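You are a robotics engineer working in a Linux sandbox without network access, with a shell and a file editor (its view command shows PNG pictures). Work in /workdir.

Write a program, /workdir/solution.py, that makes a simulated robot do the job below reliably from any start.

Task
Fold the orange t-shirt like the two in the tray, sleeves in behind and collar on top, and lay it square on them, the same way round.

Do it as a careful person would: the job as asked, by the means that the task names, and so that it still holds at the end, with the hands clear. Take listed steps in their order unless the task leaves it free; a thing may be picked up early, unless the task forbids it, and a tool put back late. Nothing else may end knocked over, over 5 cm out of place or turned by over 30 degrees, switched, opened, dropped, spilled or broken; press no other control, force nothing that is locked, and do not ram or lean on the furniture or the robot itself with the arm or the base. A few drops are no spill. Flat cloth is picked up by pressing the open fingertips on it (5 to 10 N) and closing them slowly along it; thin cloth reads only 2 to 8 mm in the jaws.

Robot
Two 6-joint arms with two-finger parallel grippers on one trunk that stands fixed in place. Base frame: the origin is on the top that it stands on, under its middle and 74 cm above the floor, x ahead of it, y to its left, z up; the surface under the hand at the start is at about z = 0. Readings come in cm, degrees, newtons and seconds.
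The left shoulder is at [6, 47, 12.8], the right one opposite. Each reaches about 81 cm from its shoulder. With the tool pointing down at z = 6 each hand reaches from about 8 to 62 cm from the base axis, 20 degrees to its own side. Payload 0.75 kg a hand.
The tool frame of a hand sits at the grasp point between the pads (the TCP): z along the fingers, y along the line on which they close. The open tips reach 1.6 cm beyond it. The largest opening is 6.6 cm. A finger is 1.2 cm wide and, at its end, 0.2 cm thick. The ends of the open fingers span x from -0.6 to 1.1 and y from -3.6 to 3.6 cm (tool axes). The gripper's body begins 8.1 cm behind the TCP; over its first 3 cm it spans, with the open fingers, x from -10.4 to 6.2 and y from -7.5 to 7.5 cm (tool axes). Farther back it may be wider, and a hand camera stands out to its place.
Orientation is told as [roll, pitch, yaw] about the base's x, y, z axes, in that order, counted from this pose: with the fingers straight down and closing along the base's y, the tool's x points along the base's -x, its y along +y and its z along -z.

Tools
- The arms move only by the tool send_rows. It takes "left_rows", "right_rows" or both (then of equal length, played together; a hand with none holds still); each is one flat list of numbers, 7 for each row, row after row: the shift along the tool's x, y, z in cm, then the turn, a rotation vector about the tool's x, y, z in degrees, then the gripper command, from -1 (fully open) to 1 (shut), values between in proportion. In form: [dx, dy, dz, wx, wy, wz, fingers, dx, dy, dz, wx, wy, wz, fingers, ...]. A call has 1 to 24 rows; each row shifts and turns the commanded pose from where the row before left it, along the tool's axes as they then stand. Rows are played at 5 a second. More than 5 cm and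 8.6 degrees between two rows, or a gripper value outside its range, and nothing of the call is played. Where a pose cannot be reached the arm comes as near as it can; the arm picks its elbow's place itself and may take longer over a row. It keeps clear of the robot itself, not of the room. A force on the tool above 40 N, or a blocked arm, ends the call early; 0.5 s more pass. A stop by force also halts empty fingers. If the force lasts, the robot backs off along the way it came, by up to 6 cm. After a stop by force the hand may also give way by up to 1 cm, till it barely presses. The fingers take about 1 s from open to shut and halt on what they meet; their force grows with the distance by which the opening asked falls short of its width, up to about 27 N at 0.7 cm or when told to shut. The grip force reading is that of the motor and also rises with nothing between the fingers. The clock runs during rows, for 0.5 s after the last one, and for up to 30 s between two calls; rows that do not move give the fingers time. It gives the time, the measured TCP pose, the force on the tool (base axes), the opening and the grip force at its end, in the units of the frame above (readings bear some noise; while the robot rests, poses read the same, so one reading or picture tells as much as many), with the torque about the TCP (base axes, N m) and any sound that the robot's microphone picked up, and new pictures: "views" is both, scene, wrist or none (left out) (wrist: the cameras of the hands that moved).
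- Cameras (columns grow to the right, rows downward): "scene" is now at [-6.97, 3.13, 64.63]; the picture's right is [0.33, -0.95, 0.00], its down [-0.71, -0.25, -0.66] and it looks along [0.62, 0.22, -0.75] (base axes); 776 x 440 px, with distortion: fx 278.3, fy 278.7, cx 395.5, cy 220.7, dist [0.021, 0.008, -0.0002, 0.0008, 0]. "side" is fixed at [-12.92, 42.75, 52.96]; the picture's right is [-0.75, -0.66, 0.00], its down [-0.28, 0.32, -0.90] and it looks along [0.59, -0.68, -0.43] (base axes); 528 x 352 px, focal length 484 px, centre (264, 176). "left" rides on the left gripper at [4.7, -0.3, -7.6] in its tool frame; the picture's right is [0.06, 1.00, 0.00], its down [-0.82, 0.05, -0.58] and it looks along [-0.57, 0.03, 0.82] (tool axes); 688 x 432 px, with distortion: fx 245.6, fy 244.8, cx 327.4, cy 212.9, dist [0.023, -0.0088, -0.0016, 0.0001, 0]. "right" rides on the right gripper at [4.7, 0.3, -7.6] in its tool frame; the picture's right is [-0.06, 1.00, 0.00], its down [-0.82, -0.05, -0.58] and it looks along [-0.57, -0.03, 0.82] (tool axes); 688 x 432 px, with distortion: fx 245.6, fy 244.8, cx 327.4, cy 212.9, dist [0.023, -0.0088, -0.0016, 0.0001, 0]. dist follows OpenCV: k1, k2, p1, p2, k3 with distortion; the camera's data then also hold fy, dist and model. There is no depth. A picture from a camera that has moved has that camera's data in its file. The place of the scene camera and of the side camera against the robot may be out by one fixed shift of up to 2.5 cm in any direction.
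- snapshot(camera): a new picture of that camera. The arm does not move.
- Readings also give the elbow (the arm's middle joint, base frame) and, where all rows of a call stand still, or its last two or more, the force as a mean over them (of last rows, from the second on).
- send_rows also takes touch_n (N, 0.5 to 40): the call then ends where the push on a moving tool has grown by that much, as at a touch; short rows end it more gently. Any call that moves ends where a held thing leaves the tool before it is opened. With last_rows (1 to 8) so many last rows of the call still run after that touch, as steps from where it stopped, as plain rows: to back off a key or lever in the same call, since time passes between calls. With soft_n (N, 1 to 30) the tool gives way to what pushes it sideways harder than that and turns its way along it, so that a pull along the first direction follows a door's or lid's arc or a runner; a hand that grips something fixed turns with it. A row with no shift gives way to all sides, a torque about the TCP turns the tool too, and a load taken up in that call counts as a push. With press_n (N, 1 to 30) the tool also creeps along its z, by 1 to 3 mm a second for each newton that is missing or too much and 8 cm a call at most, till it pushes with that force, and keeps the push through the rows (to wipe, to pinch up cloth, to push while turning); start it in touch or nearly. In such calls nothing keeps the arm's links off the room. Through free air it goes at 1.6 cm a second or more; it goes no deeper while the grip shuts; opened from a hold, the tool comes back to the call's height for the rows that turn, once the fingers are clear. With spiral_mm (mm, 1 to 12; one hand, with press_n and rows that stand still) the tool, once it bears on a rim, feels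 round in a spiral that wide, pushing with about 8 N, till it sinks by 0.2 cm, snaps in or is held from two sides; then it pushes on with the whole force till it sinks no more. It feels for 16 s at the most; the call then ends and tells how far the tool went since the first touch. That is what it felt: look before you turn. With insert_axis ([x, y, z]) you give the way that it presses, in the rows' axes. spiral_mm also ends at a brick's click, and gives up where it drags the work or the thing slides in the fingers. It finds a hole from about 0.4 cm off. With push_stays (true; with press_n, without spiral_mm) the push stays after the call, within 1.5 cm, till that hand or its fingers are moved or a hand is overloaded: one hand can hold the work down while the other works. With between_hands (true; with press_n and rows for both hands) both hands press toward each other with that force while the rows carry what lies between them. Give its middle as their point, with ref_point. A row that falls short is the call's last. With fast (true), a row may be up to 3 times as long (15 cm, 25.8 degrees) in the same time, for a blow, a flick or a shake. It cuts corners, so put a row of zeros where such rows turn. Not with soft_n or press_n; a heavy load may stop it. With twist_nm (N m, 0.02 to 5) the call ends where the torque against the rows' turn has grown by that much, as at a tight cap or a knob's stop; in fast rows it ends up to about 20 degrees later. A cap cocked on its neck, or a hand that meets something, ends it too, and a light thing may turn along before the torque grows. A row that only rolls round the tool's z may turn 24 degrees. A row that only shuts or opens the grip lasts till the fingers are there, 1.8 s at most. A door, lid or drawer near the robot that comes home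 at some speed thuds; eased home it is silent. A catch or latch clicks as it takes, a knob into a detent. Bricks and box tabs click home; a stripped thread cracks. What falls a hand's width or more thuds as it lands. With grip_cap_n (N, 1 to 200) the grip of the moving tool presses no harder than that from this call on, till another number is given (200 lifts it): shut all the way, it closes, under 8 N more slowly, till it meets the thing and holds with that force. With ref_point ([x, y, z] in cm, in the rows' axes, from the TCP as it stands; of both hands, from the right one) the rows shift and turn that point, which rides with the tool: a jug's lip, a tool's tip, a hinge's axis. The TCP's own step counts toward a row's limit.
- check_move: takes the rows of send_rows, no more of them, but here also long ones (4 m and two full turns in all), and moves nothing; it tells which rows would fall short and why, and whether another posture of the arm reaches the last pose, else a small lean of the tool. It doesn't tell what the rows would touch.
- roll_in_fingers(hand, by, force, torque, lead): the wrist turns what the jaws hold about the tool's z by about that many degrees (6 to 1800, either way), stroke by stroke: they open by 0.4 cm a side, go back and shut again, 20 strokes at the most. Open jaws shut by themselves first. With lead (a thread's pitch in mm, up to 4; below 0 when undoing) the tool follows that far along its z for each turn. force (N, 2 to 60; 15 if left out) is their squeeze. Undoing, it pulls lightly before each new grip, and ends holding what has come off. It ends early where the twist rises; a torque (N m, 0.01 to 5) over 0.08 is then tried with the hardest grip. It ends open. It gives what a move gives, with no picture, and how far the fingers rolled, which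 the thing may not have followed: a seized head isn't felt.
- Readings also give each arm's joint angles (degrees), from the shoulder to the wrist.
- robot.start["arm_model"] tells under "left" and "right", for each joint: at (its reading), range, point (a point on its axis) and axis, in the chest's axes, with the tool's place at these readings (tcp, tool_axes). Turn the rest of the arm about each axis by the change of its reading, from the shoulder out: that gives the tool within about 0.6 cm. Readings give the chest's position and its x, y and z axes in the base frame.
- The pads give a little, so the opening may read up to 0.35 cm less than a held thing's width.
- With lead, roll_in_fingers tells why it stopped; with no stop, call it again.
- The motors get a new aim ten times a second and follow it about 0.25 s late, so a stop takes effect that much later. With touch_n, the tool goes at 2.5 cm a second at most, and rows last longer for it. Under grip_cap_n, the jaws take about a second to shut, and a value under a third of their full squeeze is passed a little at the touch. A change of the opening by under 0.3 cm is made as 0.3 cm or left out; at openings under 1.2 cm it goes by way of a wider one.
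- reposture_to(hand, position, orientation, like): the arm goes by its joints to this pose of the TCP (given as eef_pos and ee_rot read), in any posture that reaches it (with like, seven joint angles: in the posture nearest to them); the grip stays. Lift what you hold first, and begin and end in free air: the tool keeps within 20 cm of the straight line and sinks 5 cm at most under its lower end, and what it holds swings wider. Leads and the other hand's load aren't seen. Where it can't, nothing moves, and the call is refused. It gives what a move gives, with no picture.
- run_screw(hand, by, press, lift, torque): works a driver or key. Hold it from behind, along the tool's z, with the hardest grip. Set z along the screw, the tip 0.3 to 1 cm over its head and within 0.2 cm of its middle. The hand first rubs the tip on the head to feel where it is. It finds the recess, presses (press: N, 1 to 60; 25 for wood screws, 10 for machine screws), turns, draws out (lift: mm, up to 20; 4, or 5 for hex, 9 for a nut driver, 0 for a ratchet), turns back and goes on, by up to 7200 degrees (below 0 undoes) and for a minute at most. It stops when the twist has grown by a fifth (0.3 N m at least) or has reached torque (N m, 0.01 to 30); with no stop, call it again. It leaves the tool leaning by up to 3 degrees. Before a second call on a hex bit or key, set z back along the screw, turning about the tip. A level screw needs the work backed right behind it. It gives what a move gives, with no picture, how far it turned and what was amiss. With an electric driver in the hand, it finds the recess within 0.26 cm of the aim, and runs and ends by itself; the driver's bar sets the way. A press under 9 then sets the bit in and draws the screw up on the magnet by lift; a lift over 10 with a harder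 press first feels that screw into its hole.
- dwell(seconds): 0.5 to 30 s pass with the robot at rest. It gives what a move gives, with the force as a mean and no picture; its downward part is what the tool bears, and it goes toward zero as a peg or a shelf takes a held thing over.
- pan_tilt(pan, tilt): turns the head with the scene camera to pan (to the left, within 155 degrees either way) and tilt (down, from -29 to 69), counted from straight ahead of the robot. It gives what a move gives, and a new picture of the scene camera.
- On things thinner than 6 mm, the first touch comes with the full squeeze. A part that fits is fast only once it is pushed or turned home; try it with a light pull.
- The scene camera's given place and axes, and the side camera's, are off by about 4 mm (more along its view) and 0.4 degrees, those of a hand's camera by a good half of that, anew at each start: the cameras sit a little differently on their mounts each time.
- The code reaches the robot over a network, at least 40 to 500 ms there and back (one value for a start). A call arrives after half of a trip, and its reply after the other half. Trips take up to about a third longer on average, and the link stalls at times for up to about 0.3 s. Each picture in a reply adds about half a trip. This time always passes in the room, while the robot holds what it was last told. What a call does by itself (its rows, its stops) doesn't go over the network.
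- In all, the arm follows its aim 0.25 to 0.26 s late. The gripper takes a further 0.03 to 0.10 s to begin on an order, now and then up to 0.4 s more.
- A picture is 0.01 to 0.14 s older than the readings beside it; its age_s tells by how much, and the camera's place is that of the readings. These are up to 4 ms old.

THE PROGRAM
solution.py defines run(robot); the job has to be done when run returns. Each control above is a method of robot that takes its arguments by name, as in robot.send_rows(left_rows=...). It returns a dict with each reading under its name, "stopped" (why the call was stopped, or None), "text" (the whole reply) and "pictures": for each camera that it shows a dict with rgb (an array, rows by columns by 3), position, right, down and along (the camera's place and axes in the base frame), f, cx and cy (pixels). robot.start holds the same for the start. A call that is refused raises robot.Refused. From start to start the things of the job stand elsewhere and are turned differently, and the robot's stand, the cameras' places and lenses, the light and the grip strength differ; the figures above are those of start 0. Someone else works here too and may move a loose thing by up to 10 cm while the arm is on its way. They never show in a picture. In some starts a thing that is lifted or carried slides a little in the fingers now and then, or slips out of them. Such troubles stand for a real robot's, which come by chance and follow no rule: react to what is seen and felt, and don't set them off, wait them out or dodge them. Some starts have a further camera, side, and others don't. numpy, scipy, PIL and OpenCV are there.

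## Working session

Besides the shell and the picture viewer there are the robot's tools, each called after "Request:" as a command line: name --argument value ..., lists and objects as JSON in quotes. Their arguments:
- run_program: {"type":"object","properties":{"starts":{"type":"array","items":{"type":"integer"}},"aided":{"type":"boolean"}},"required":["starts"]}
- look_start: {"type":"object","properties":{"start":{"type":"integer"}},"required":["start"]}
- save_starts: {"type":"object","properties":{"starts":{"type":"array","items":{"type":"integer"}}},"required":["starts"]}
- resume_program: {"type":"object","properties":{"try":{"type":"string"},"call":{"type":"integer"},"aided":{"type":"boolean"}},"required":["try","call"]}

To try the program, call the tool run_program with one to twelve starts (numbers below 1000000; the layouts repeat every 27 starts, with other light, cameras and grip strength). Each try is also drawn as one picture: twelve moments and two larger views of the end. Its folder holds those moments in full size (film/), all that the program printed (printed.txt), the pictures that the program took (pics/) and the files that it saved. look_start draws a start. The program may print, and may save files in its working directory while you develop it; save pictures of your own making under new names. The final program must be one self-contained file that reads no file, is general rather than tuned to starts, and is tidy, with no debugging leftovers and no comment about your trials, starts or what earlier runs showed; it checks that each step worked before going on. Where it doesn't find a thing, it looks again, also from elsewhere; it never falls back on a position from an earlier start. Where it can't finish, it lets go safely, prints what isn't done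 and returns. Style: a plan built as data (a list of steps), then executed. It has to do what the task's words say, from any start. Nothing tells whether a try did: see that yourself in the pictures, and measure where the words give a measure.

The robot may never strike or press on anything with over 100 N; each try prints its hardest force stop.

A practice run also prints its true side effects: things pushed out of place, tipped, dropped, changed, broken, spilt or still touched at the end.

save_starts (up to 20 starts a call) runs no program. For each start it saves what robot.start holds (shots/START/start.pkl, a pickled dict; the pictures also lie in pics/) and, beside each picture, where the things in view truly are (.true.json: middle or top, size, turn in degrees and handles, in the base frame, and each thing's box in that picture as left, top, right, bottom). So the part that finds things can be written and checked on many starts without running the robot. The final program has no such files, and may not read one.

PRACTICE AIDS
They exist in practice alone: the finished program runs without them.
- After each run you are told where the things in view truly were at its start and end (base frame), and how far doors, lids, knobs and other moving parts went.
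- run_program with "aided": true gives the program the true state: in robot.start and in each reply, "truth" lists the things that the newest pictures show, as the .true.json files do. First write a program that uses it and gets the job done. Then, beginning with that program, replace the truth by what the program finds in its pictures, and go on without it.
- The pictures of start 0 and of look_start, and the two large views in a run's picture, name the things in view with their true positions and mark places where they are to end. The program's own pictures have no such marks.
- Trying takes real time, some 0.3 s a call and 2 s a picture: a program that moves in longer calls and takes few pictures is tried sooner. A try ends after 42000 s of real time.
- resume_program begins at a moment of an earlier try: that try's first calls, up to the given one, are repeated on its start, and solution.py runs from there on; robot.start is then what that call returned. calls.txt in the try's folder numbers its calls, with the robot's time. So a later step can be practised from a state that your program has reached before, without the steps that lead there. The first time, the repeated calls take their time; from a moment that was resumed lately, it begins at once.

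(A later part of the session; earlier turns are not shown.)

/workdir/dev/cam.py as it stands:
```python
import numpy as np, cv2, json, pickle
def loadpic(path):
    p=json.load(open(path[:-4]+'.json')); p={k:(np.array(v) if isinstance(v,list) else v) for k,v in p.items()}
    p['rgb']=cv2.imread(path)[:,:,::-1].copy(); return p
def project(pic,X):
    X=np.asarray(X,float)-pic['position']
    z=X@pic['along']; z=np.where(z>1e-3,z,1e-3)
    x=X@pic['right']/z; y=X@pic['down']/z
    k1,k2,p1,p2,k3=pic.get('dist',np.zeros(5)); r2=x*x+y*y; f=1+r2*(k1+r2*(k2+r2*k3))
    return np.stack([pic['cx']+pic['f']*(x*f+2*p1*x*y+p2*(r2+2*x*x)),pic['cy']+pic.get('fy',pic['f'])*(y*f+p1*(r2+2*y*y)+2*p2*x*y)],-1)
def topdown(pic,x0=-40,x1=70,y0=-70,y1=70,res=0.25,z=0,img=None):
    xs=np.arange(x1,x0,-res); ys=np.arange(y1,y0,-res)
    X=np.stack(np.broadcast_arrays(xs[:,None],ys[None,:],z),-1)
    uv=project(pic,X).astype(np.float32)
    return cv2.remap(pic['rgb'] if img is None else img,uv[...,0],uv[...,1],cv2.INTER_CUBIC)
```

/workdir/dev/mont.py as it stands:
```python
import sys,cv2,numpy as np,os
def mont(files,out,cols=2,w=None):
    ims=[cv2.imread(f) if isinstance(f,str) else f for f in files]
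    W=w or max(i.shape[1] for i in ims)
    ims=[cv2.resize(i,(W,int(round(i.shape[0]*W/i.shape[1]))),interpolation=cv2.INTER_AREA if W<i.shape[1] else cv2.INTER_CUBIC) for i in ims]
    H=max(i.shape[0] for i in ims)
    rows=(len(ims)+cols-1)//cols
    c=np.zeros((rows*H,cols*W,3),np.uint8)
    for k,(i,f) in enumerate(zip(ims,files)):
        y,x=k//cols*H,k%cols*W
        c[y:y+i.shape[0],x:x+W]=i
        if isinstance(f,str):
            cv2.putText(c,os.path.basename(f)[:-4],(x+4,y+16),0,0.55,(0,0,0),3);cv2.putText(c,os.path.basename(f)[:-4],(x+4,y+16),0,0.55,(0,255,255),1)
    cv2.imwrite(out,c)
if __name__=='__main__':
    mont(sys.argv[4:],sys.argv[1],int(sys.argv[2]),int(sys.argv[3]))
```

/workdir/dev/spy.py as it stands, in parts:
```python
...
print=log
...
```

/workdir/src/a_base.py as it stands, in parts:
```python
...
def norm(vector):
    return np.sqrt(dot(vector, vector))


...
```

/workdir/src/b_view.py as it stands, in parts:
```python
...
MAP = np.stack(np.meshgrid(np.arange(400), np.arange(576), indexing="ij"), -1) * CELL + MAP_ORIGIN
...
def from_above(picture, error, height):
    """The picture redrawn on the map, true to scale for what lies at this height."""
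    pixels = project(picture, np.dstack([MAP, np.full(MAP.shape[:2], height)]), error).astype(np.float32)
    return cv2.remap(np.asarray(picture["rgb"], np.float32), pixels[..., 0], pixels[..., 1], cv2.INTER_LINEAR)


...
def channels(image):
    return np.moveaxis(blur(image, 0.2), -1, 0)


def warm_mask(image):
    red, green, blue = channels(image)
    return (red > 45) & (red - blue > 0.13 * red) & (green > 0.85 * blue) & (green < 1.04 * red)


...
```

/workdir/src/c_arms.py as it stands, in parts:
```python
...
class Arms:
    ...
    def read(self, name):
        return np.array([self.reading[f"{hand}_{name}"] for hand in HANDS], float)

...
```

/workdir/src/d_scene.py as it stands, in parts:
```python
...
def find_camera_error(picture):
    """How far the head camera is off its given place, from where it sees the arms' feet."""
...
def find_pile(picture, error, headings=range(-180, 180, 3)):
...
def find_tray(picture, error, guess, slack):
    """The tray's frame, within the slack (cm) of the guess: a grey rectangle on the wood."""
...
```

```bash
cd /workdir && cat src/g_job.py; ls src dev tmp | head -120; cat dev/build.sh dev/trace.py
```

```text
# ---------------------------------------------------------------- the job

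VIEWS = ((0, 60), (25, 52), (-25, 52), (0, 69))
BOTH = np.array([True, True])


class Job:
    """What is known of the scene, and what the robot can do in it."""

    def __init__(self, robot):
        self.robot, self.arms = robot, Arms(robot)
        self.view = self.picture = self.error = self.palette = self.table = self.clear = None
        self.home = self.tray = self.pile_in_tray = self.cloth = None
        self.tray_taken = False
        self.held = []
        self.openings = self.spreads = self.all_spreads = 0
        self.alarmed = self.approved = False
        self.chance = np.random.default_rng(0)

    # ------------------------------------------------ looking

    def look(self):
        """Parks the arms and finds everything anew, turning the head while something is missing."""
        self.arms.move(PARKED, view=self.view == VIEWS[0])
        reply = self.arms.reading
        for view in VIEWS:
            if view != self.view:
                reply, self.view = self.robot.pan_tilt(pan=view[0], tilt=view[1]), view
            self.picture = reply["pictures"]["scene"]
            if self.locate():
                return
        self.cloth = None

    def locate(self):
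        if self.error is None:
            self.error = find_camera_error(self.picture)
        if self.error is None or not self.locate_tray():
            return False
        if self.table is None:
            self.palette = Palette(from_above(self.picture, self.error, 0))
            self.table = find_table(self.picture, self.error, self.tray)
            self.clear = np.minimum(depth_in(self.table), off_robot(MAP))
        self.cloth = find_cloth(self.picture, self.error, self.palette, self.table)
        if self.on_pile():
            self.cloth = find_packet(self.picture, self.error, self.palette, self.tray)
        return self.cloth is not None

    def locate_tray(self):
        headings = np.arange(-180, 180, 3) if self.tray is None else self.tray[2] + np.arange(-75, 76, 3)
        pile = find_pile(self.picture, self.error, headings)
        guess, slack = (self.tray, 10.4) if pile is None else (pile, 3.2)
        tray = None if guess is None else find_tray(self.picture, self.error, guess, slack)
        if tray is None:
            return False
        self.tray = tray
        if pile is not None:
            self.pile_in_tray = np.r_[local(tray, pile[:2]), pile[2] - tray[2]]
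        if not self.tray_taken:
            self.home = tray
        return True

    def pile(self):
        return np.r_[at(self.tray, *self.pile_in_tray[:2]), self.tray[2] + self.pile_in_tray[2]]

    def room(self, *trays):
        """How far each cell is from the table's edge, the robot and the tray, also in these other places."""
        return np.minimum.reduce([self.clear] + [off_box(tray, MAP, 15, 11.75) for tray in (self.tray, *trays)])

    def tray_room(self):
        return self.clear if self.cloth is None or self.on_pile() else np.minimum(self.clear, -depth_in(self.cloth.mask))

    def check_unmoved(self):
        """Compares the newest picture with the one that the movement was planned on."""
        before, now = (from_above(p, self.error, 2) for p in (self.picture, self.arms.reading["pictures"]["scene"]))
        alarmed, self.alarmed = self.alarmed, False
        for what, find in (("shirt", self.palette.orange_mask), ("tray", green_mask)):
            fresh = find(now) & self.table & ~morph(hull(largest(find(before), self.table)), cv2.MORPH_DILATE, 1)
            if area(morph(fresh, cv2.MORPH_OPEN, 0.5)) > 20 and not alarmed:
                self.alarmed = True
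                raise Setback(f"the {what} seems to have been moved")

    # ------------------------------------------------ what holds

    def found(self):
        return self.cloth is not None

    def on_pile(self):
        return self.found() and norm(self.cloth.middle - self.tray[:2]) < 9

    def has_room(self):
        return self.found() and off_box(self.tray, WORK_SPOT, 15, 11.75) > 11

    def grips_near(self, corners):
        """Where to pinch the cloth near these corners, clear of the tray, the robot and the table's edge."""
        cells = self.cloth.cells
        penalty = 10 * np.maximum(2.5 - sample(self.room(), cells), 0)
        return np.array([cells[(norm(cells - self.cloth.inside(corner)) + penalty).argmin()] for corner in corners])

    def hem(self):
        """Where to pinch the ends of the hem, unless they are out of reach or have been tried in vain."""
        ends = self.cloth.hem(self.held)
        if ends is None or self.spreads >= 2:
            return None
        points = self.grips_near(ends)
        return points if norm(points - ends).max() < 5 and np.isfinite(reach_pair(points)[0]) else None

    def hem_shows(self):
        return self.has_room() and self.hem() is not None

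    def flat_frame(self):
        return self.cloth.flat(np.clip(0.25 * self.all_spreads + 0.7, 1, 3))

    def lies_flat(self):
        return self.has_room() and self.flat_frame() is not None

    def lies_halved(self):
        return self.found() and self.cloth.halved() is not None

    def collar_hand(self):
        return 1 if wrap(self.cloth.frame[2]) < 0 else -1

    def tray_in_reach(self):
        return self.lies_halved() and laying_effort(self.pile(), self.collar_hand()) < 22

    def lies_on_pile(self):
        return self.on_pile() and self.cloth.covers(self.pile(), 3.5 if self.approved else 2.1)

    def tray_at_home(self):
        return self.tray is None or (norm((self.tray - self.home)[:2]) < 2 and abs(wrap((self.tray - self.home)[2])) < 9)

    def finished(self):
        return self.lies_on_pile() and self.tray_at_home()

    # ------------------------------------------------ gripping

    def pinch(self, keys, opening, force):
        """Presses the open fingertips on the cloth at these keys with this force, and shuts them."""
        hands = at_work(keys)
        stiffness = 800 / norm(keys[:, :2] - SHOULDERS[:, :2])
        self.arms.move(raised(keys, 13), raised(keys, 3), opening=opening, view=True)
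        self.check_unmoved()
        trim = self.arms.lag().clip(-1.2, 1.2)
        trim[:, 2] += 0.25 - (force - 2) / stiffness
        for _ in range(6):
            self.arms.move(keys, trim=trim * hands[:, None])
            missing = (force - self.arms.read("wrist_force")[:, 2]) * hands
            if missing.max() <= 0:
                break
            trim[:, 2] -= (missing + 3).clip(0, 12) / stiffness * (missing > 0)
        self.shut(hands, "shirt")

    def shut(self, hands, what):
        self.arms.move(opening=np.where(hands, 0, self.arms.opening), trim=self.arms.trim)
        self.check_holding(hands, what)

    def check_holding(self, hands=BOTH, what="shirt"):
        if not self.arms.holding()[hands].all():
            raise Setback(f"a hand has no hold on the {what}")

    def release(self, opening, away):
        """Opens the jaws and draws the fingers out of the cloth, this way and then up."""
        self.arms.move(opening=opening, trim=self.arms.trim)
        keys = self.arms.keys.copy()
        keys[at_work(keys), :3] += np.r_[away, 1.0]
        self.arms.move(keys, raised(keys, 8), trim=self.arms.trim)

    def let_go(self):
        """Frees both hands; a shirt that hangs from them is first laid on the table by one."""
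        aloft = self.arms.holding() & (self.arms.tips()[:, 2] > 10)
        if aloft.any():
            hand = int(aloft[1])
            self.arms.move(opening=np.where(np.arange(2) == hand, 0, 4))
            self.arms.move(alone(hand, self.arms.keys[hand]))
            self.trail(hand)
        elif self.arms.tips()[:, 2].min() < 15:
            self.release(np.maximum(self.arms.opening, 2.6), (0, 0))

    def hang_by_one(self, point, z):
        """Hangs the shirt from one point, so that a corner falls lowest, and lays it out at length."""
        choices = []
        for hand in (0, 1):
            grip = alone(hand, key(point, z, outward(hand, point), give=(60, 20, 3)))
            choices.append((effort(raised(grip, 12), grip) + place_trail(self.room(), hand)[0], (hand, grip)))
        hand, grip = best_of(choices, "pick the shirt up")
        self.pinch(grip, 4, 9)
        self.trail(hand)

    def trail(self, hand):
        place = best_of([place_trail(self.room(), hand)], "lay the shirt down")
        hang, *lay = trailing(hand, place)
        self.arms.move(raised(self.arms.keys, max(32 - self.arms.keys[hand, 2], 0)), hang, pause=1)
        self.check_holding(hand)
        self.arms.move(*lay)
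        self.release(4, 2 * way(place[2]))
        self.held, self.spreads = [], 0

    def hang_by_two(self, points, span, turn_over):
        """Hangs the shirt from two points and draws it flat, turned over or not, or (None) as is easiest."""
        pair, apart = best_of([reach_pair(points)], "reach both corners"), norm(points[0] - points[1])
        side = np.sign(local(pair, self.cloth.middle)[0])
        sides = {None: [1, -1], False: [side], True: [-side]}[turn_over]
        place = best_of([place_spread(self.room(), sides, span)], "spread the shirt")
        hang, *draw = spreading(place, *place[3:], span)
        self.pinch(abreast(pair, 0, 0, apart, 10, 0, LEVEL), 4, 9)
        self.arms.move(abreast(pair, 5 * side * (turn_over is not None), 15, apart), hang, pause=1)
        self.check_holding()
        self.arms.move(*draw, pace=3.7)
        self.release(3, -3 * place[3] * way(place[2]))
        self.held = draw[-1][:, :2]

    # ------------------------------------------------ the steps

    def search(self):
        self.error = self.table = None

    def make_room(self):
        places = np.r_[0, 0, self.home[2]] + grid(range(6, 46, 3), range(-44, 45, 3), range(-45, 46, 15))
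        penalty = (5 * crowding(self.tray_room(), places, TRAY_RIM) + norm(places - self.home) / 10
                   + np.maximum(17 - off_box(places, WORK_SPOT, 15, 11.75), 0) ** 2)
        self.slide_tray(places[penalty.argmin()])

    def open_out(self):
        """Hangs the shirt by two of its corners, now and then by one, so that others fall free."""
        self.openings, self.spreads, self.approved = self.openings + 1, 0, False
        if self.on_pile():
            self.hang_by_one(at(self.pile(), *self.chance.uniform((-8, -5), (-5, 5))), PILE_TOP + 1)
            return
        choices = []
        for penalty, corners in sorted(self.cloth.corner_pairs(self.held), key=lambda pair: pair[0])[:6]:
            points = self.grips_near(corners)
            whim = self.chance.uniform(0, min(self.openings - 1, 5))
            choices.append((penalty + norm(points - corners).sum() + reach_pair(points)[0] / 3 + whim, points))
        cost, points = min(choices, key=lambda choice: choice[0], default=(np.inf, None))
        if not np.isfinite(cost):
            self.hang_by_one(self.grips_near([self.cloth.cells[norm(self.cloth.cells - WORK_SPOT).argmin()]])[0], 0)
        elif self.openings % 4 == 0 and self.cloth.area < 1100:
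            self.hang_by_one(points[near(points, self.held).argmin()], 0)
        else:
            apart = norm(points[0] - points[1])
            self.hang_by_two(points, np.clip(HEM_SPAN, apart, apart + 9), None)

    def spread(self):
        """Draws the shirt flat by its hem, and turns it over if its print doesn't show."""
        points = self.hem()
        self.spreads, self.all_spreads = self.spreads + 1, self.all_spreads + 1
        self.hang_by_two(points, HEM_SPAN, self.cloth.frame is None)

    def fold_half(self):
        shirt = self.flat_frame()
        widths = [min(self.cloth.extent(shirt, [(FOLD_V, 0)], side)[0], 16.2) - 2.5 for side in (90, -90)]
        pair = best_of([reach_pair(at(shirt, FOLD_V, widths * np.array([1, -1])))], "reach both sides")
        span = sum(widths)
        side = np.sign(local(pair, shirt[:2])[0])
        choices = []
        for collar in (1, -1):
            tray_cost, berth = place_tray(self.clear, self.tray, collar)
            cost, place = place_halved(self.room(berth), side, collar, span)
            choices.append((tray_cost + cost, place))
        place = best_of(choices, "fold the shirt in half")
        hang, *lay = halving(place, side, span + 0.4)
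        self.pinch(abreast(pair, 0, 0, span, 5, 0, LEVEL), 4, 9)
        self.held = lay[-1][:, :2]
        self.openings = self.spreads = self.all_spreads = 0
        self.arms.move(abreast(pair, 0, 22, span + 0.4), raised(hang, 5), hang)
        self.check_holding()
        self.arms.move(*lay, pace=3)
        self.release(2.2, -3 * side * way(place[2]))

    def draw_tray(self):
        self.slide_tray(best_of([place_tray(self.tray_room(), self.tray, self.collar_hand())], "lay the shirt on the pile"))

    def fold_sides(self):
        (shirt, length), collar = self.cloth.halved(), self.collar_hand()
        span = length - 2.4 - SHOULDER_GRIP_V
        pair = crosswise(shirt, SHOULDER_GRIP_V + span / 2, collar)
        over_pile = crosswise(self.pile(), SHOULDER_GRIP_V + (span - length) / 2 + 0.8, collar)
        choices = []
        for side in (1, -1):
            grips = abreast(pair, -side * SIDE_U, 0, span, 22, 0, LEVEL)
            sleeve = self.cloth.extent(pair, [(0, 0)], 90 + 90 * side)[0]
            cost = effort(grips) + effort(*zigzag(over_pile, side, span)) + np.clip(22 - sleeve, 0, 6)
            choices.append((cost, (side, grips)))
        side, grips = best_of(choices, "fold the sides in")
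        self.pinch(grips, (6.4, 4.5)[::collar], 16)
        self.arms.move(abreast(pair, -side * 3, 10, span, 22, 0, CLOSE), abreast(pair, 0, 33, span, 22, 0, CLOSE))
        self.lay_square(over_pile, side, span + 1.0, collar)
        self.release(2.4, -4 * side * way(over_pile[2]))
        for ahead in (-6 * side, 6 * side):
            self.arms.move(*patting(crosswise(self.pile(), 0.3, collar), ahead), opening=3.5, pace=3)

    def lay_square(self, frame, side, span, collar):
        """Lays the hanging shirt on the pile, and lifts it and lays it anew while its edges miss the pile's."""
        far = int(side != collar)
        aim = np.zeros(3)
        for tolerance in (0.7, 0.8, 1.0, 1.3, np.inf):
            aimed = np.r_[at(frame, 0, -collar * aim[2]), frame[2]]
            touch, turn, middle, end = zigzag(aimed, side, span, aim[0], aim[1] * side * collar)
            self.arms.move(raised(touch, 2), pause=3)
            self.check_holding()
            self.arms.move(touch, turn, trim=self.arms.lag(), pace=2.5)
            self.arms.move(middle, end, trim=self.arms.lag() * (0, 0, 1), pace=2.5)
            self.arms.move(trim=self.arms.lag(), view=True)
            packet = find_packet(self.arms.reading["pictures"]["scene"], self.error, self.palette, self.tray)
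            if packet is None:
                raise Setback("the shirt doesn't show on the pile")
            over = packet.overhang(self.pile())
            misses = np.array([over[far].sum(), over[far, 1] - over[far, 0], over[2, far] - over[3, far]]) / 2
            log("LAY", side, collar, aim, over, misses, packet.frame is not None)
            if np.abs(misses).max() < tolerance:
                return
            aim = np.clip(aim - misses * (1.5, 7.5, 0.8), (-5, -18, -3), (5, 18, 3))
            self.arms.move(*(abreast(aimed, 2 * side, PILE_TOP + z, span, 22, 0, CLOSE) for z in (14, 26)))

    def return_tray(self):
        self.approved = True
        self.slide_tray(self.home)

    def slide_tray(self, goal):
        hauls = [choose_haul(self.tray_room(), hand, self.tray, self.pile(), goal) for hand in (0, 1)]
        grip, *haul = best_of(hauls, "move the tray")
        hands = at_work(grip)
        self.arms.move(raised(grip, 12), raised(grip, 3), opening=2.6, view=True)
        self.check_unmoved()
        self.arms.move(grip, trim=np.c_[self.arms.lag()[:, :2], [-0.4, -0.4]] * hands[:, None])
        self.shut(hands, "tray")
        self.tray_taken = True
        self.arms.move(*haul, pace=2.5)
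        self.tray = np.array(goal)
        self.release(2.4, (0, 0))


# ---------------------------------------------------------------- the plan

Step = namedtuple("Step", "name act holds tries")

PLAN = [
    Step("find the shirt and the tray", Job.search, Job.found, 2),
    Step("have the middle of the table free", Job.make_room, Job.has_room, 6),
    Step("open the shirt out until its hem shows", Job.open_out, Job.hem_shows, 16),
    Step("spread the shirt, front up", Job.spread, Job.lies_flat, 16),
    Step("fold its lower half behind", Job.fold_half, Job.lies_halved, 6),
    Step("draw the tray within reach of both hands", Job.draw_tray, Job.tray_in_reach, 10),
    Step("fold the sleeves in behind and lay the shirt on the pile", Job.fold_sides, Job.lies_on_pile, 5),
    Step("put the tray back", Job.return_tray, Job.finished, 6),
]


def attempt(job, act, name):
    """Does one thing, frees the hands if it goes wrong, and looks at the result."""
    for action in (act, Job.let_go, Job.let_go):
        try:
            action(job)
            job.look()
            return
        except (Setback, job.robot.Refused) as trouble:
            print(f"Setback while trying to {name}: {trouble}")


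def run(robot):
    job = Job(robot)
    tries_left = [step.tries for step in PLAN]
    attempt(job, Job.search, "look at the table")
    while True:
        due = next((index + 1 for index in reversed(range(len(PLAN))) if PLAN[index].holds(job)), 0)
        if due == len(PLAN):
            print("The shirt lies folded on the pile, and the tray is in its place.")
            return
        if not all(tries_left[due:]):
            break
        tries_left[due] -= 1
        attempt(job, PLAN[due].act, PLAN[due].name)
    for _ in range(tries_left[-1]):
        if not job.tray_at_home():
            attempt(job, Job.return_tray, PLAN[-1].name)
    undone = PLAN[due:-1] if job.tray_at_home() else PLAN[due:]
    print("Not done: " + "; ".join(step.name for step in undone))
dev:
build.sh
c1.py
cam.py
cl.py
common.py
e1.py
e10.py
e11.py
e12.py
e2.py
e3.py
e4.py
e5.py
e6.py
e7.py
e8.py
e9.py
ed.py
fake.py
hauls.py
lays.py
lg.py
lib0.py
lib1.py
lib2.py
mont.py
packets.py
res.py
seq.py
spy.py
story.py
sum.py
trace.py
vt.py
zst.py

src:
a_base.py
b_view.py
c_arms.py
d_scene.py
e_cloth.py
f_paths.py
g_job.py

tmp:
a.png
a.py
b.png
cloths.pkl
dry.py
first.py
fitcol.py
ik.py
m.png
m0.png
m1.png
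m2.png
m27.png
m34.png
map.py
pl.py
pv.py
pv2.py
r.py
rec.pkl
v.py
x.py
y.py
#!/bin/bash
cd /workdir; cat src/[a-y]_*.py dev/spy.py dev/trace.py "$@" > solution.py; python3 -m py_compile solution.py
# ---- development only: logs what the job believes after each attempt
_attempt,_run=attempt,run
LIMIT=250; NOREDO=True
class TimeUp(Exception): pass
def attempt(job,act,name):
    r=job.robot
    if job.arms.reading['time_s']-r.start['time_s']>LIMIT: raise TimeUp
    if NOREDO and job.on_pile() and act is not Job.return_tray: raise TimeUp
    log('>>>',act.__name__); k0=r.k
    _attempt(job,act,name)
    c=job.cloth
    st=dict(k0=k0,k=r.k,act=act.__name__,t=job.arms.reading['time_s'],truth=dict(r.truth),**{k:getattr(job,k,None) for k in ('error','tray','home','pile_in_tray','held','spreads','openings','tray_taken')})
    if job.table is not None and not os.path.exists('env.pkl') and INRUN: pickle.dump(dict(table=job.table,palette=vars(job.palette)),open('env.pkl','wb'))
    if c is not None:
        st.update(edge=c.edge,frame=c.frame,hem=job.hem(),flat=job.flat_frame(),halved=c.halved(),on_pile=job.on_pile(),area=c.area,laid=job.lies_on_pile())
        log('   area',round(c.area),'frame',c.frame,'hem',st['hem'],'flat',st['flat'],'halved',st['halved'] and round(st['halved'][1],1),'tray',job.tray,'laid',st['laid'],'flaws',np.array(DEBUG,float) if c.frame is not None else '')
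    STATES.append(st)
    if INRUN: pickle.dump(STATES,open('states.pkl','wb'))
STATES=[]
def run(robot):
    try: _run(Spy(robot))
    except TimeUp: log('TIME UP')
    except Exception:
        import traceback; log(traceback.format_exc())
```

```bash
cd /workdir && cat dev/spy.py dev/vt.py dev/packets.py dev/zst.py dev/res.py dev/sum.py dev/story.py dev/ed.py; ls runs | tail -30; ls runs/032_start59; cat runs/032_start59/printed.txt | head -40
```

```text
# ---- development only: records every call
import os, time, pickle, json
INRUN=os.path.basename(os.path.dirname(os.getcwd()))=='runs'
START=int(os.getcwd().split('start')[-1]) if INRUN else 0
_LOG=open('log.txt','w') if INRUN else None
_print=print
def log(*a): _print(*[np.round(x,1).tolist() if isinstance(x,(np.ndarray,np.floating)) else x for x in a],file=_LOG,flush=True)
print=log
class Spy:
    def __init__(s,r): s.r=r; s.start=r.start; s.Refused=r.Refused; s.k=0; s.rec=[]; s.truth={}; s.cpu=time.process_time(); s.see(r.start)
    def see(s,r):
        for t in r.get('truth') or []: s.truth[t['name']]=t
    def __getattr__(s,n):
        def call(**k):
            import inspect
            tag='.'.join([f.function for f in inspect.stack(0)[1:5] if f.function not in('move','run','<lambda>','execute','_run','<module>','_run_code','_run_module_code')][:2][::-1])
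            cpu=time.process_time()-s.cpu
            r=getattr(s.r,n)(**k); s.k+=1; s.see(r)
            line=f"{s.k} {tag} t={r.get('time_s')}"+(f" cpu={cpu:.1f}" if cpu>0.5 else '')
            for h in HANDS:
                if h+'_eef_pos' in r and n=='send_rows':
                    R=Rotation.from_euler('xyz',r[h+'_ee_rot'],degrees=True).as_matrix(); t=np.array(r[h+'_eef_pos'])-1.6*R[:,2]
                    if norm(t-PARKED[HANDS.index(h),:3])>3: line+=f" |{h[0]} {t[0]:.1f},{t[1]:.1f},{t[2]:.1f} F{r[h+'_wrist_force'][2]:.0f} w{r[h+'_gripper_width']}"
            if r.get('stopped') or 'short by' in r['text']: line+=' !! '+str(r.get('stopped'))+' '+' '.join(l for l in r['text'].split('\n') if 'short by' in l)
            log(line)
            for c,p in (r.get('pictures') or {}).items():
                f=f"v{s.k:03d}_{tag}_{c}"; cv2.imwrite(f+'.png',p['rgb'][:,:,::-1]); json.dump({k:(v.tolist() if hasattr(v,'tolist') else v) for k,v in p.items() if k!='rgb'},open(f+'.json','w'))
            s.rec.append((s.k,tag,{k:v for k,v in r.items() if k!='pictures'}))
            if INRUN and r.get('pictures'): pickle.dump(s.rec,open('rec.pkl','wb'))
            s.cpu=time.process_time()
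            return r
        return call
import sys,glob,json,pickle,os,time
sys.path.insert(0,'/workdir/dev')
from cam import loadpic
from mont import mont
for f in sorted(glob.glob('/workdir/src/[a-y]_*.py')): exec(compile(open(f).read(),f,'exec'))
Z3=np.zeros(6)
class Canvas:
    def __init__(s,img,x0=2,x1=60,y0=-40,y1=30,ppc=6,title=''):
        s.x1,s.y1,s.ppc=x1,y1,ppc
        X,Y=np.meshgrid(np.arange(x1,x0,-1/ppc),np.arange(y1,y0,-1/ppc),indexing='ij'); s.P=np.stack([X,Y],-1)
        s.im=np.ascontiguousarray(np.stack([sample(img[...,k],s.P) for k in (2,1,0)],-1).clip(0,255).astype(np.uint8)); s.n=0; s.text(title)
    def px(s,p): p=np.asarray(p); return np.stack([(s.y1-p[...,1])*s.ppc,(s.x1-p[...,0])*s.ppc],-1).round().astype(np.int32)
    def mask(s,m,c=(255,0,0)):
        cs,_=cv2.findContours((sample(m,s.P)>0.5).astype(np.uint8),cv2.RETR_LIST,cv2.CHAIN_APPROX_NONE); cv2.drawContours(s.im,cs,-1,c,1); return s
    def poly(s,p,c=(0,0,0)): cv2.polylines(s.im,[s.px(p)],True,c,1,cv2.LINE_AA); return s
    def dots(s,p,c=(0,0,0),r=3):
        for q in np.reshape(p,(-1,2)): cv2.circle(s.im,tuple(map(int,s.px(q))),r,c,-1)
        return s
    def text(s,t):
        s.n+=1; cv2.putText(s.im,t,(3,13*s.n),0,0.42,(0,0,0),3); cv2.putText(s.im,t,(3,13*s.n),0,0.42,(0,255,255),1); return s
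def name(f): return os.path.basename(os.path.dirname(f)).replace('_start','/')+' '+os.path.basename(f)[1:-10]
def states(run,starts=None):
    ds=[f'/workdir/runs/{run}_start{s}' for s in starts] if starts else sorted(glob.glob(f'/workdir/runs/{run}_start*'),key=lambda d:int(d.split('start')[1]))
    for d in ds:
        if not os.path.exists(d+'/env.pkl'): continue
        env=pickle.load(open(d+'/env.pkl','rb')); pal=Palette.__new__(Palette); vars(pal).update(env['palette'])
        for st in pickle.load(open(d+'/states.pkl','rb')):
            f=glob.glob(f"{d}/v{st['k']:03d}_*scene.png")
            if f: yield dict(st,f=f[0],pal=pal,table=env['table'],s=int(d.split('start')[1]),id=f"{d.split('start')[1]}:{st['k']}",dir=d)
def truedots(c,st):
    t=st['truth'].get('orange t-shirt')
    if t and 'own_corners' in t: k=np.array(t['own_corners'])[:,:2]; c.dots(k[:2],(255,0,0),2).dots(k[2:],(0,130,0),2).dots(t['neck'][:2],(0,0,0),2)
    return c
# usage: packets.py RUN [starts]: the packets in the pile's true frame
exec(open('/workdir/dev/vt.py').read())
ims=[]
def framed(pic,err,P,z,half=(17,16),ppc=9):
    V,U=np.meshgrid(np.arange(-half[0],half[0],1/ppc),np.arange(-half[1],half[1],1/ppc),indexing='ij')
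    px=project(pic,np.dstack([at(P,V,U),np.full(V.shape,z)]),err).astype(np.float32)
    im=np.ascontiguousarray(cv2.remap(np.asarray(pic['rgb']),px[...,0],px[...,1],cv2.INTER_CUBIC)[...,::-1])
    f=lambda l:((np.asarray(l)[...,::-1]+half[::-1])*ppc).round().astype(np.int32)
    return im,f
def txt(im,t,n=1): cv2.putText(im,t,(3,13*n),0,0.42,(0,0,0),3); cv2.putText(im,t,(3,13*n),0,0.42,(0,255,255),1)
if __name__=='__main__':
  for st in states(sys.argv[1],sys.argv[2:]):
    if not st.get('on_pile') or st['act']=='open_out': continue
    t=st['truth']; g=t.get('folded green t-shirt')
    P=np.r_[g['centre'][:2],g['yaw']-90] if g else np.r_[at(st['tray'],*st['pile_in_tray'][:2]),st['tray'][2]+st['pile_in_tray'][2]]
    im,f=framed(loadpic(st['f']),st['error'],P,5.9)
    cv2.polylines(im,[f(box(-11.45,11.45,9.45))],True,(255,255,255),1); cv2.polylines(im,[f(local(P,st['edge']))],True,(255,0,0),1)
    B=np.r_[at(st['tray'],*st['pile_in_tray'][:2]),st['tray'][2]+st['pile_in_tray'][2]]
    txt(im,f"{st['id']} {st['act']} {st['laid']}"); 
    if g:
        o=t['orange t-shirt']; cv2.circle(im,tuple(map(int,f(local(P,o['neck'][:2])))),3,(0,0,0),-1)
        txt(im,f"pile err {local(P,B[:2]).round(1)} {wrap(B[2]-P[2]):.0f}",2)
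        if 'corners' in o: cv2.polylines(im,[f(local(P,np.array(o['corners'])[:,:2]))],True,(0,0,0),1)
    ims.append(im)
  mont(ims,'/workdir/tmp/m.png',6); print(len(ims))
# usage: zst.py RUN.. : true packet shape; u is counted toward the held side
exec(open('/workdir/dev/vt.py').read())
np.set_printoptions(precision=1,suppress=True,sign=' ',floatmode='fixed')
def tips(r):
    return np.array([np.array(r[h+'_eef_pos'])-1.6*Rotation.from_euler('xyz',r[h+'_ee_rot'],degrees=True).as_matrix()[:,2] for h in HANDS])
rows=[]
print('id      col sd | far u(c,f) | held u(c,f) | v top(far,held) | v fold(far,held) | neck v,u | top | len sleeve(far,held) | grip u(c,f)')
for run in sys.argv[1:]:
  prev=None
  for st in states(run):
    if st['act']=='fold_sides' and st.get('on_pile'):
        rec=[x for x in pickle.load(open(st['dir']+'/rec.pkl','rb')) if st['k0']<x[0]<=st['k']]
        t=st['truth']; g=t['folded green t-shirt']; o=t['orange t-shirt']; P=np.r_[g['centre'][:2],g['yaw']-90]
        i=[j for j,x in enumerate(rec) if 'release' in x[1]]
        if not i or 'corners' not in o: print(st['id'],'-'); continue
        e=local(P,tips(rec[i[0]][2])[:,:2]); s=np.sign(e[:,1].mean()); col=1 if e[0,0]<e[1,0] else -1
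        c=local(P,np.array(o['corners'])[:,:2])*(1,s); q=[c[(c@d).argmax()] for d in ((-1,-1),(1,-1),(-1,1),(1,1))]; q=np.array(q)
        F,L=prev['halved']; ed=local(F,prev['edge'])*(1,s)
        gr=(local(F,tips([x for x in rec if 'shut' in x[1]][0][2])[:,:2])*(1,s))[::col]
        row=np.r_[q[:,1],q[[0,2,1,3],0],local(P,o['neck'][:2])*(1,s),o['top_z'],L,-ed[:,1].min(),ed[:,1].max(),gr[:,1]]; rows.append(row)
        print(f"{st['id']:7s} {col:2d} {s*col:2.0f} |",' | '.join(' '.join(f'{v:5.1f}' for v in row[a:b]) for a,b in((0,2),(2,4),(4,6),(6,8),(8,10),(10,11),(11,14),(14,16))),st['laid'])
    prev=st
for n,f in(('mean',np.mean),('sd',np.std)): row=f(rows,axis=0); print(f'{n:13s} |',' | '.join(' '.join(f'{v:5.1f}' for v in row[a:b]) for a,b in((0,2),(2,4),(4,6),(6,8),(8,10),(10,11),(11,14),(14,16))))
# ---- development only: carries on from a saved state
def restored(robot,src,k):
    r=Spy(robot); job=Job(r); d=f'/workdir/runs/{src}'
    st=[s for s in pickle.load(open(d+'/states.pkl','rb')) if s['k']==k][0]; env=pickle.load(open(d+'/env.pkl','rb'))
    for n in ('error','tray','home','pile_in_tray','tray_taken'): setattr(job,n,st[n])
    job.table=env['table']; job.clear=np.minimum(depth_in(job.table),off_robot(MAP)); job.palette=Palette.__new__(Palette); vars(job.palette).update(env['palette'])
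    job.view=VIEWS[0]; job.arms.keys=PARKED.copy(); job.arms.angles=postures(PARKED)[0]; attempt(job,lambda j:None,'look'); return job
def report(job):
    t=job.robot.truth; o,g=t['orange t-shirt'],t['folded green t-shirt']; P=np.r_[g['centre'][:2],g['yaw']-90]; e=local(P,job.cloth.edge)
    _print('centre',local(P,o['centre'][:2]).round(1),'neck',local(P,o['neck'][:2]).round(1),'z',o['centre'][2],'top',o['top_z'],'edge',e.min(0).round(1),e.max(0).round(1),'corners',local(P,np.array(o.get('corners',[[0,0,0]]))[:,:2]).round(1).tolist())
def inspect_packet(job):
    P=job.pile(); a=job.arms
    ks=[]
    for h,ang in ((0,heading(SHOULDERS[0,:2]-P[:2])-35),(1,heading(SHOULDERS[1,:2]-P[:2]))):
        ks.append(key(P[:2]+17*way(ang),11,wrap(ang+180),65 if h else 40,0,FREE))
    ks=np.array(ks); a.move(raised(ks,12),ks,opening=6.6); job.robot.snapshot(camera='left'); job.robot.snapshot(camera='right')
# usage: sum.py RUN : one line for each start
exec(open('/workdir/dev/vt.py').read())
import re,collections
L=dict(search='',open_out='o',spread='s',fold_half='H',draw_tray='t',fold_sides='Z',return_tray='r',make_room='m',smooth='p',square_up='q',unfold='u')
for d in sorted(glob.glob(f'/workdir/runs/{sys.argv[1]}_start*'),key=lambda d:int(d.split('start')[1])):
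    S=pickle.load(open(d+'/states.pkl','rb')); t=open(d+'/log.txt').read()
    sb=collections.Counter(re.sub(r'Setback while trying to (\w+ \w+ \w+).*?: ',r'\1: ',l)[:100] for l in t.split('\n') if l.startswith('Setback') or 'Error' in l)
    print(d.split('start')[1],''.join(L.get(s['act'],'?') for s in S),round(S[-1]['t']),t.strip().split('\n')[-1][:22],dict(sb) or '')
    for s in S:
        if s.get('on_pile') and s['act'] in ('fold_sides','smooth','square_up') and s['truth']:
            o,g=s['truth']['orange t-shirt'],s['truth']['folded green t-shirt']; P=np.r_[g['centre'][:2],g['yaw']-90]; e=local(P,s['edge'])
            print('     ',s['k'],s['laid'],'c',local(P,o['centre'][:2]).round(1),'neck',local(P,o['neck'][:2]).round(1),'top',o['top_z'],'edge',e.min(0).round(1),e.max(0).round(1))
# usage: story.py RUN [starts] [--acts a,b] [--ppc n] : one row of top-down views for each start
exec(open('/workdir/dev/vt.py').read())
import argparse
ap=argparse.ArgumentParser(); ap.add_argument('run'); ap.add_argument('starts',nargs='*'); ap.add_argument('--acts'); ap.add_argument('--ppc',type=float,default=2.6); ap.add_argument('--cols',type=int,default=9); ap.add_argument('--rows',action='store_true'); ap.add_argument('--box',default='2,60,-36,34'); ap.add_argument('--plain',action='store_true')
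A=ap.parse_args(); ims=[]
ds=[f'/workdir/runs/{A.run}_start{s}' for s in A.starts] or sorted(glob.glob(f'/workdir/runs/{A.run}_start*'),key=lambda d:int(d.split('start')[1]))
for d in ds:
    if not os.path.exists(d+'/states.pkl'): continue
    row=[]
    for st in pickle.load(open(d+'/states.pkl','rb')):
        if (st['act'] not in A.acts.split(',')) if A.acts else st['act']=='search': continue
        f=glob.glob(f"{d}/v{st['k']:03d}_*scene.png")
        if not f or st['error'] is None: continue
        c=Canvas(from_above(loadpic(f[0]),st['error'],5.9 if st.get('on_pile') else .7),*map(float,A.box.split(',')),A.ppc,f"{d.split('start')[1]}:{st['k']} {st['act'][:9]}"+(' F' if st.get('flat') is not None else '')+(' H' if st.get('halved') else '')+(' OK' if st.get('laid') else ''))
        t=st['truth'].get('orange t-shirt')
        if not A.plain:
            if st.get('hem') is not None: c.poly(st['hem'],(255,255,255))
            if t and 'own_corners' in t: k=np.array(t['own_corners'])[:,:2]; c.dots(k[:2],(255,0,0),2).dots(k[2:],(0,130,0),2).dots(t['neck'][:2],(0,0,0),2)
        row.append(c.im)
    if A.rows and row: row=(row+[row[0]*0]*A.cols)[:A.cols]
    ims+=row
mont(ims,'/workdir/tmp/m.png',A.cols); print(len(ims))
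def edit(p,*pairs):
    p='/workdir/'+p; s=open(p).read()
    for x in pairs:
        if len(x)==2: assert x[0] in s,x[0]; s=s.replace(x[0],x[1])
        else: a=s.index(x[0]); b=s.index(x[1],a+1) if x[1] else len(s); s=s[:a]+x[2]+s[b:]
    open(p,'w').write(s)
025_start9
026_start4
027_start4
028_start11
028_start14
028_start15
028_start17
028_start18
028_start20
028_start23
028_start29
028_start31
028_start35
028_start37
028_start39
029_start39
030_start39
031_start39
032_start54
032_start55
032_start56
032_start59
032_start60
032_start61
032_start63
032_start64
032_start65
032_start72
032_start75
032_start76
calls.txt
film
film.png
log.txt
pics
printed.txt
rec.pkl
solution.py
states.pkl
v002_attempt.look_scene.json
v002_attempt.look_scene.png
v003_attempt.look_scene.json
v003_attempt.look_scene.png
v004_attempt.look_scene.json
v004_attempt.look_scene.png
v005_attempt.look_scene.json
v005_attempt.look_scene.png
v007_attempt.look_scene.json
v007_attempt.look_scene.png
v008_attempt.look_scene.json
v008_attempt.look_scene.png
v009_attempt.look_scene.json
v009_attempt.look_scene.png
v010_attempt.look_scene.json
v010_attempt.look_scene.png
v012_attempt.look_scene.json
v012_attempt.look_scene.png
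v013_attempt.look_scene.json
v013_attempt.look_scene.png
v014_attempt.look_scene.json
v014_attempt.look_scene.png
v015_attempt.look_scene.json
v015_attempt.look_scene.png
```

```bash
cd /workdir && cat runs/032_start59/log.txt; cat > tmp/x.py <<'E'
exec(open('/workdir/dev/vt.py').read())
fs=sorted(glob.glob('/workdir/runs/032_start59/v00[2-5]*scene.png'))
ims=[]
for f in fs:
    p=loadpic(f); e=find_camera_error(p); print(f[-30:],e)
    ims.append(np.ascontiguousarray(p['rgb'][...,::-1]))
    if e is not None:
        pile=find_pile(p,e); print(pile)
        if pile is not None: print(find_tray(p,e,pile,3.2))
mont(ims,'/workdir/tmp/m.png',2)
E
python3 tmp/x.py
```

```text
>>> search
1 attempt.look t=2.0
2 attempt.look t=3.3
3 attempt.look t=4.9
4 attempt.look t=6.6
5 attempt.look t=8.2
>>> search
6 attempt.look t=9.0
7 attempt.look t=10.2
8 attempt.look t=11.7
9 attempt.look t=13.4
10 attempt.look t=14.9
>>> search
11 attempt.look t=15.7
12 attempt.look t=16.9
13 attempt.look t=18.4
14 attempt.look t=20.1
15 attempt.look t=21.6
Not done: find the shirt and the tray; have the middle of the table free; open the shirt out until its hem shows; spread the shirt, front up; fold its lower half behind; draw the tray within reach of both hands; fold the sleeves in behind and lay the shirt on the pile
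59/v002_attempt.look_scene.png [ 0.11830815 -0.79426507 -0.67456417 -0.07364896  0.00301848  0.07413464]
None
59/v003_attempt.look_scene.png None
59/v004_attempt.look_scene.png None
59/v005_attempt.look_scene.png [ 0.09555985 -0.73844542 -0.77187103 -0.04522442  0.00606411 -0.01404042]
None
```

View /workdir/tmp/m.png

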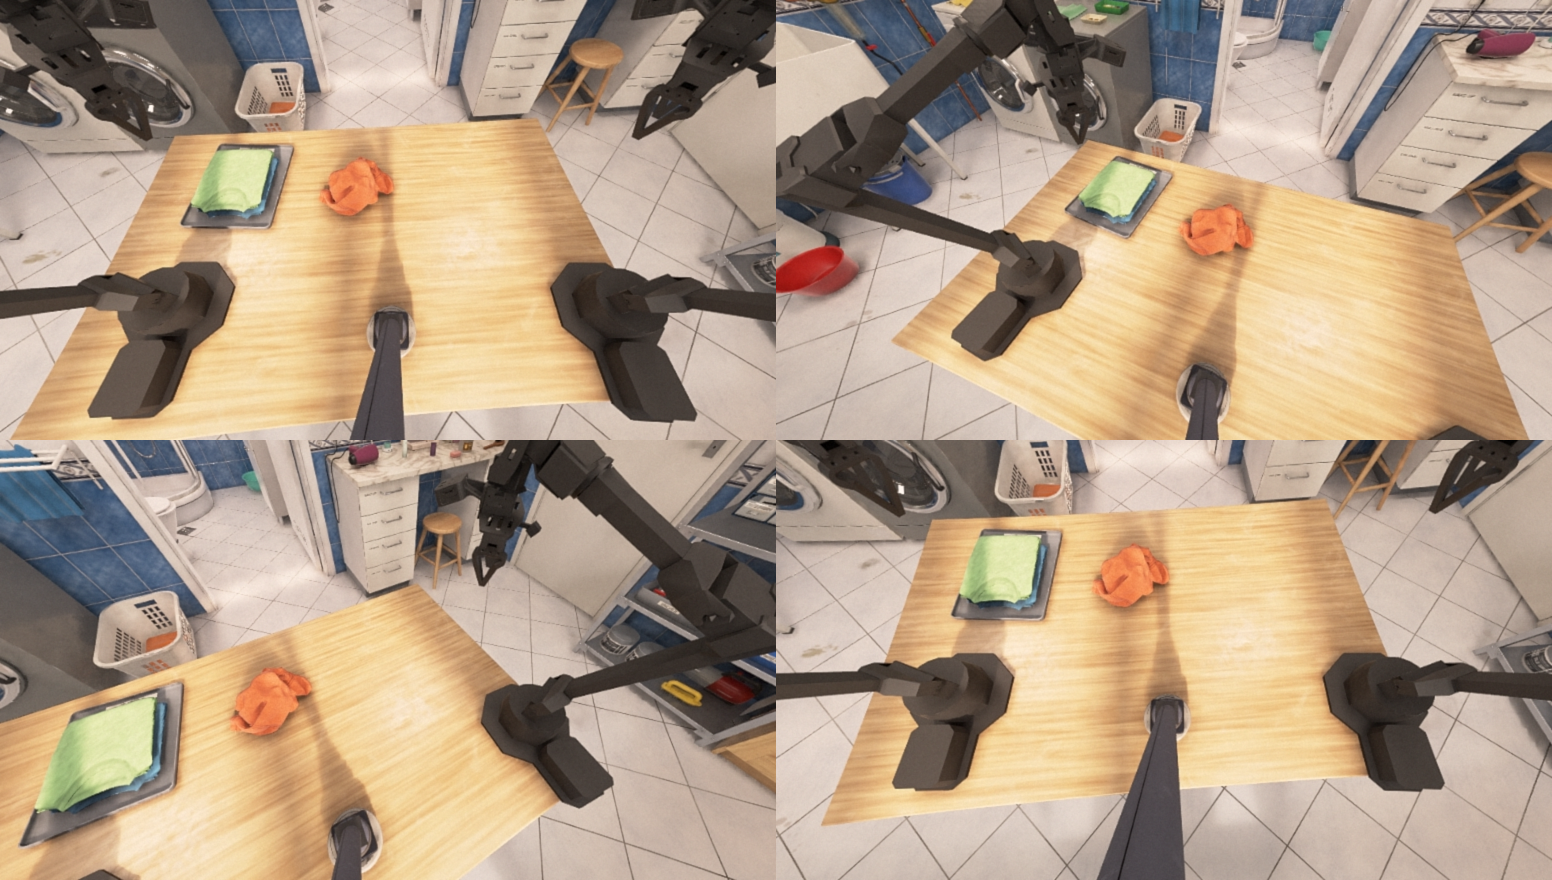

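```bash
cd /workdir && cat > tmp/x.py <<'E'
exec(open('/workdir/dev/vt.py').read())
# colour stats of the green pile and of the wood over all saved starts and runs
rows=[]
fs=sorted(glob.glob('/workdir/shots/*/pics/*scene.png'))
print(fs[:2]); print(os.listdir(os.path.dirname(fs[0])))
for f in fs:
    p=loadpic(f); T=json.load(open(f[:-4]+'.true.json'))
    T=T if isinstance(T,list) else T.get('things',T)
    g=[t for t in T if 'green' in t['name']]
    if not g: continue
    g=g[0]; im=from_above(p,np.zeros(6),4.6); r,gr,b=channels(im); m=norm(MAP-g['centre'][:2])<6
    w=warm_mask(im)&(norm(MAP-(20,0))<35)&(norm(MAP-g['centre'][:2])>22)
    print(f.split('/')[3],np.median(im[m],0),np.percentile(gr[m]/r[m],(2,50)).round(2),np.percentile(gr[m]/b[m],(2,50)).round(2),'wood g/r',np.percentile(gr[w]/r[w],(50,99)).round(2))
p=loadpic('/workdir/runs/032_start59/v002_attempt.look_scene.png'); print(p['rgb'][160:200:8,220:260:8].reshape(-1,3).tolist())
E
python3 tmp/x.py
```

```text
['/workdir/shots/0/pics/000_scene.png', '/workdir/shots/1/pics/000_scene.png']
['000_scene.png', '000_left.json', '000_left.png', '000_side.true.json', '000_scene.json', '000_scene.true.json', '000_right.true.json', '000_right.png', '000_left.true.json', '000_side.json', '000_right.json', '000_side.png']
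0 [210.68848 235.50781 168.96875] [1.07 1.12] [1.32 1.39] wood g/r [0.88 0.95]
1 [212.125   232.76807 190.37305] [1.08 1.1 ] [1.19 1.22] wood g/r [0.89 0.94]
10 [120.04785 154.41016 105.50586] [1.27 1.28] [1.43 1.46] wood g/r [0.82 0.9 ]
11 [219.34717 254.66162 195.90967] [1.13 1.16] [1.26 1.3 ] wood g/r [0.86 0.99]
12 [202.95117 224.16553 169.24512] [1.09 1.11] [1.29 1.33] wood g/r [0.86 0.95]
13 [146.5127  190.7334  135.15137] [1.27 1.3 ] [1.37 1.41] wood g/r [0.87 0.94]
14 [184.15527 222.47266 153.3252 ] [1.18 1.21] [1.41 1.45] wood g/r [0.86 0.95]
15 [124.33203  166.15039  125.984375] [1.3  1.34] [1.29 1.32] wood g/r [0.87 0.94]
16 [220.34766 228.3125  184.12793] [1.02 1.04] [1.2  1.24] wood g/r [0.84 0.92]
17 [198.35742 249.32031 189.0664 ] [1.23 1.26] [1.29 1.32] wood g/r [0.88 0.97]
18 [194.32178 228.38477 174.60254] [1.11 1.17] [1.2  1.31] wood g/r [0.92 0.98]
19 [184.68213 222.31543 159.90576] [1.19 1.2 ] [1.37 1.39] wood g/r [0.89 0.98]
2 [187.02148 221.03027 163.96484] [1.16 1.18] [1.33 1.35] wood g/r [0.86 0.95]
20 [161.71875 201.66211 135.625  ] [1.23 1.25] [1.47 1.49] wood g/r [0.82 0.96]
21 [176.67578 205.27734 146.03906] [1.09 1.16] [1.33 1.41] wood g/r [0.88 0.94]
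22 [223.69238 254.83301 225.34375] [1.1  1.14] [1.07 1.13] wood g/r [0.97 1.02]
23 [179.27637 218.84277 157.40625] [1.2  1.22] [1.36 1.39] wood g/r [0.85 0.95]
24 [181.40771 222.26562 165.88574] [1.2  1.22] [1.32 1.34] wood g/r [0.89 0.93]
25 [175.13086 216.17334 163.28174] [1.22 1.23] [1.3  1.32] wood g/r [0.87 0.95]
26 [180.93066 220.39795 157.93701] [1.18 1.22] [1.35 1.4 ] wood g/r [0.91 0.98]
27 [170.03125 211.65527 159.37744] [1.23 1.25] [1.31 1.33] wood g/r [0.86 0.95]
28 [165.38867 224.70508 180.     ] [1.33 1.36] [1.22 1.25] wood g/r [0.95 0.99]
29 [153.82568 188.15625 138.82324] [1.2  1.22] [1.32 1.36] wood g/r [0.87 0.95]
3 [123.53369  162.71875  118.433105] [1.3  1.32] [1.36 1.37] wood g/r [0.84 0.9 ]
30 [160.30566 215.83594 157.8335 ] [1.33 1.35] [1.35 1.36] wood g/r [0.87 0.92]
31 [179.15625 221.38086 172.85742] [1.21 1.24] [1.26 1.28] wood g/r [0.89 0.95]
32 [181.91553 231.625   174.0332 ] [1.21 1.27] [1.31 1.33] wood g/r [0.9 1. ]
33 [168.27002 216.57812 167.35938] [1.26 1.29] [1.27 1.29] wood g/r [0.89 0.96]
34 [181.06104 219.87305 163.5    ] [1.19 1.21] [1.31 1.35] wood g/r [0.87 0.95]
35 [185.05322 232.3125  173.32227] [1.24 1.26] [1.32 1.34] wood g/r [0.85 0.95]
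36 [164.51074 201.38477 149.50488] [1.18 1.22] [1.32 1.35] wood g/r [0.84 0.92]
37 [161.12207 198.05957 136.76465] [1.21 1.23] [1.42 1.45] wood g/r [0.81 0.92]
38 [162.83594 197.96436 134.46777] [1.2  1.22] [1.44 1.47] wood g/r [0.82 0.94]
39 [140.7168  182.01953 127.8291 ] [1.27 1.3 ] [1.4  1.42] wood g/r [0.85 0.96]
4 [178.15723 214.1875  159.72168] [1.18 1.2 ] [1.32 1.34] wood g/r [0.84 0.93]
5 [187.64062 235.5127  175.5503 ] [1.23 1.26] [1.32 1.34] wood g/r [0.89 0.96]
6 [182.00977 227.07568 178.76367] [1.22 1.25] [1.24 1.27] wood g/r [0.89 0.95]
7 [165.09375 207.79443 160.26709] [1.24 1.26] [1.27 1.3 ] wood g/r [0.86 0.94]
8 [179.      227.66455 180.8086 ] [1.25 1.27] [1.23 1.26] wood g/r [0.88 0.94]
9 [173.96875 210.79004 152.93115] [1.19 1.21] [1.35 1.38] wood g/r [0.84 0.94]
[[185, 205, 140], [220, 227, 167], [226, 232, 176], [228, 232, 177], [228, 232, 175], [199, 217, 150], [222, 230, 170], [229, 233, 179], [228, 233, 176], [229, 234, 178], [195, 212, 146], [222, 227, 169], [222, 230, 172], [226, 233, 176], [231, 235, 183], [212, 225, 161], [224, 228, 173], [230, 233, 180], [229, 233, 181], [228, 232, 179], [200, 212, 148], [229, 233, 177], [219, 226, 166], [223, 230, 171], [234, 236, 183]]
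```

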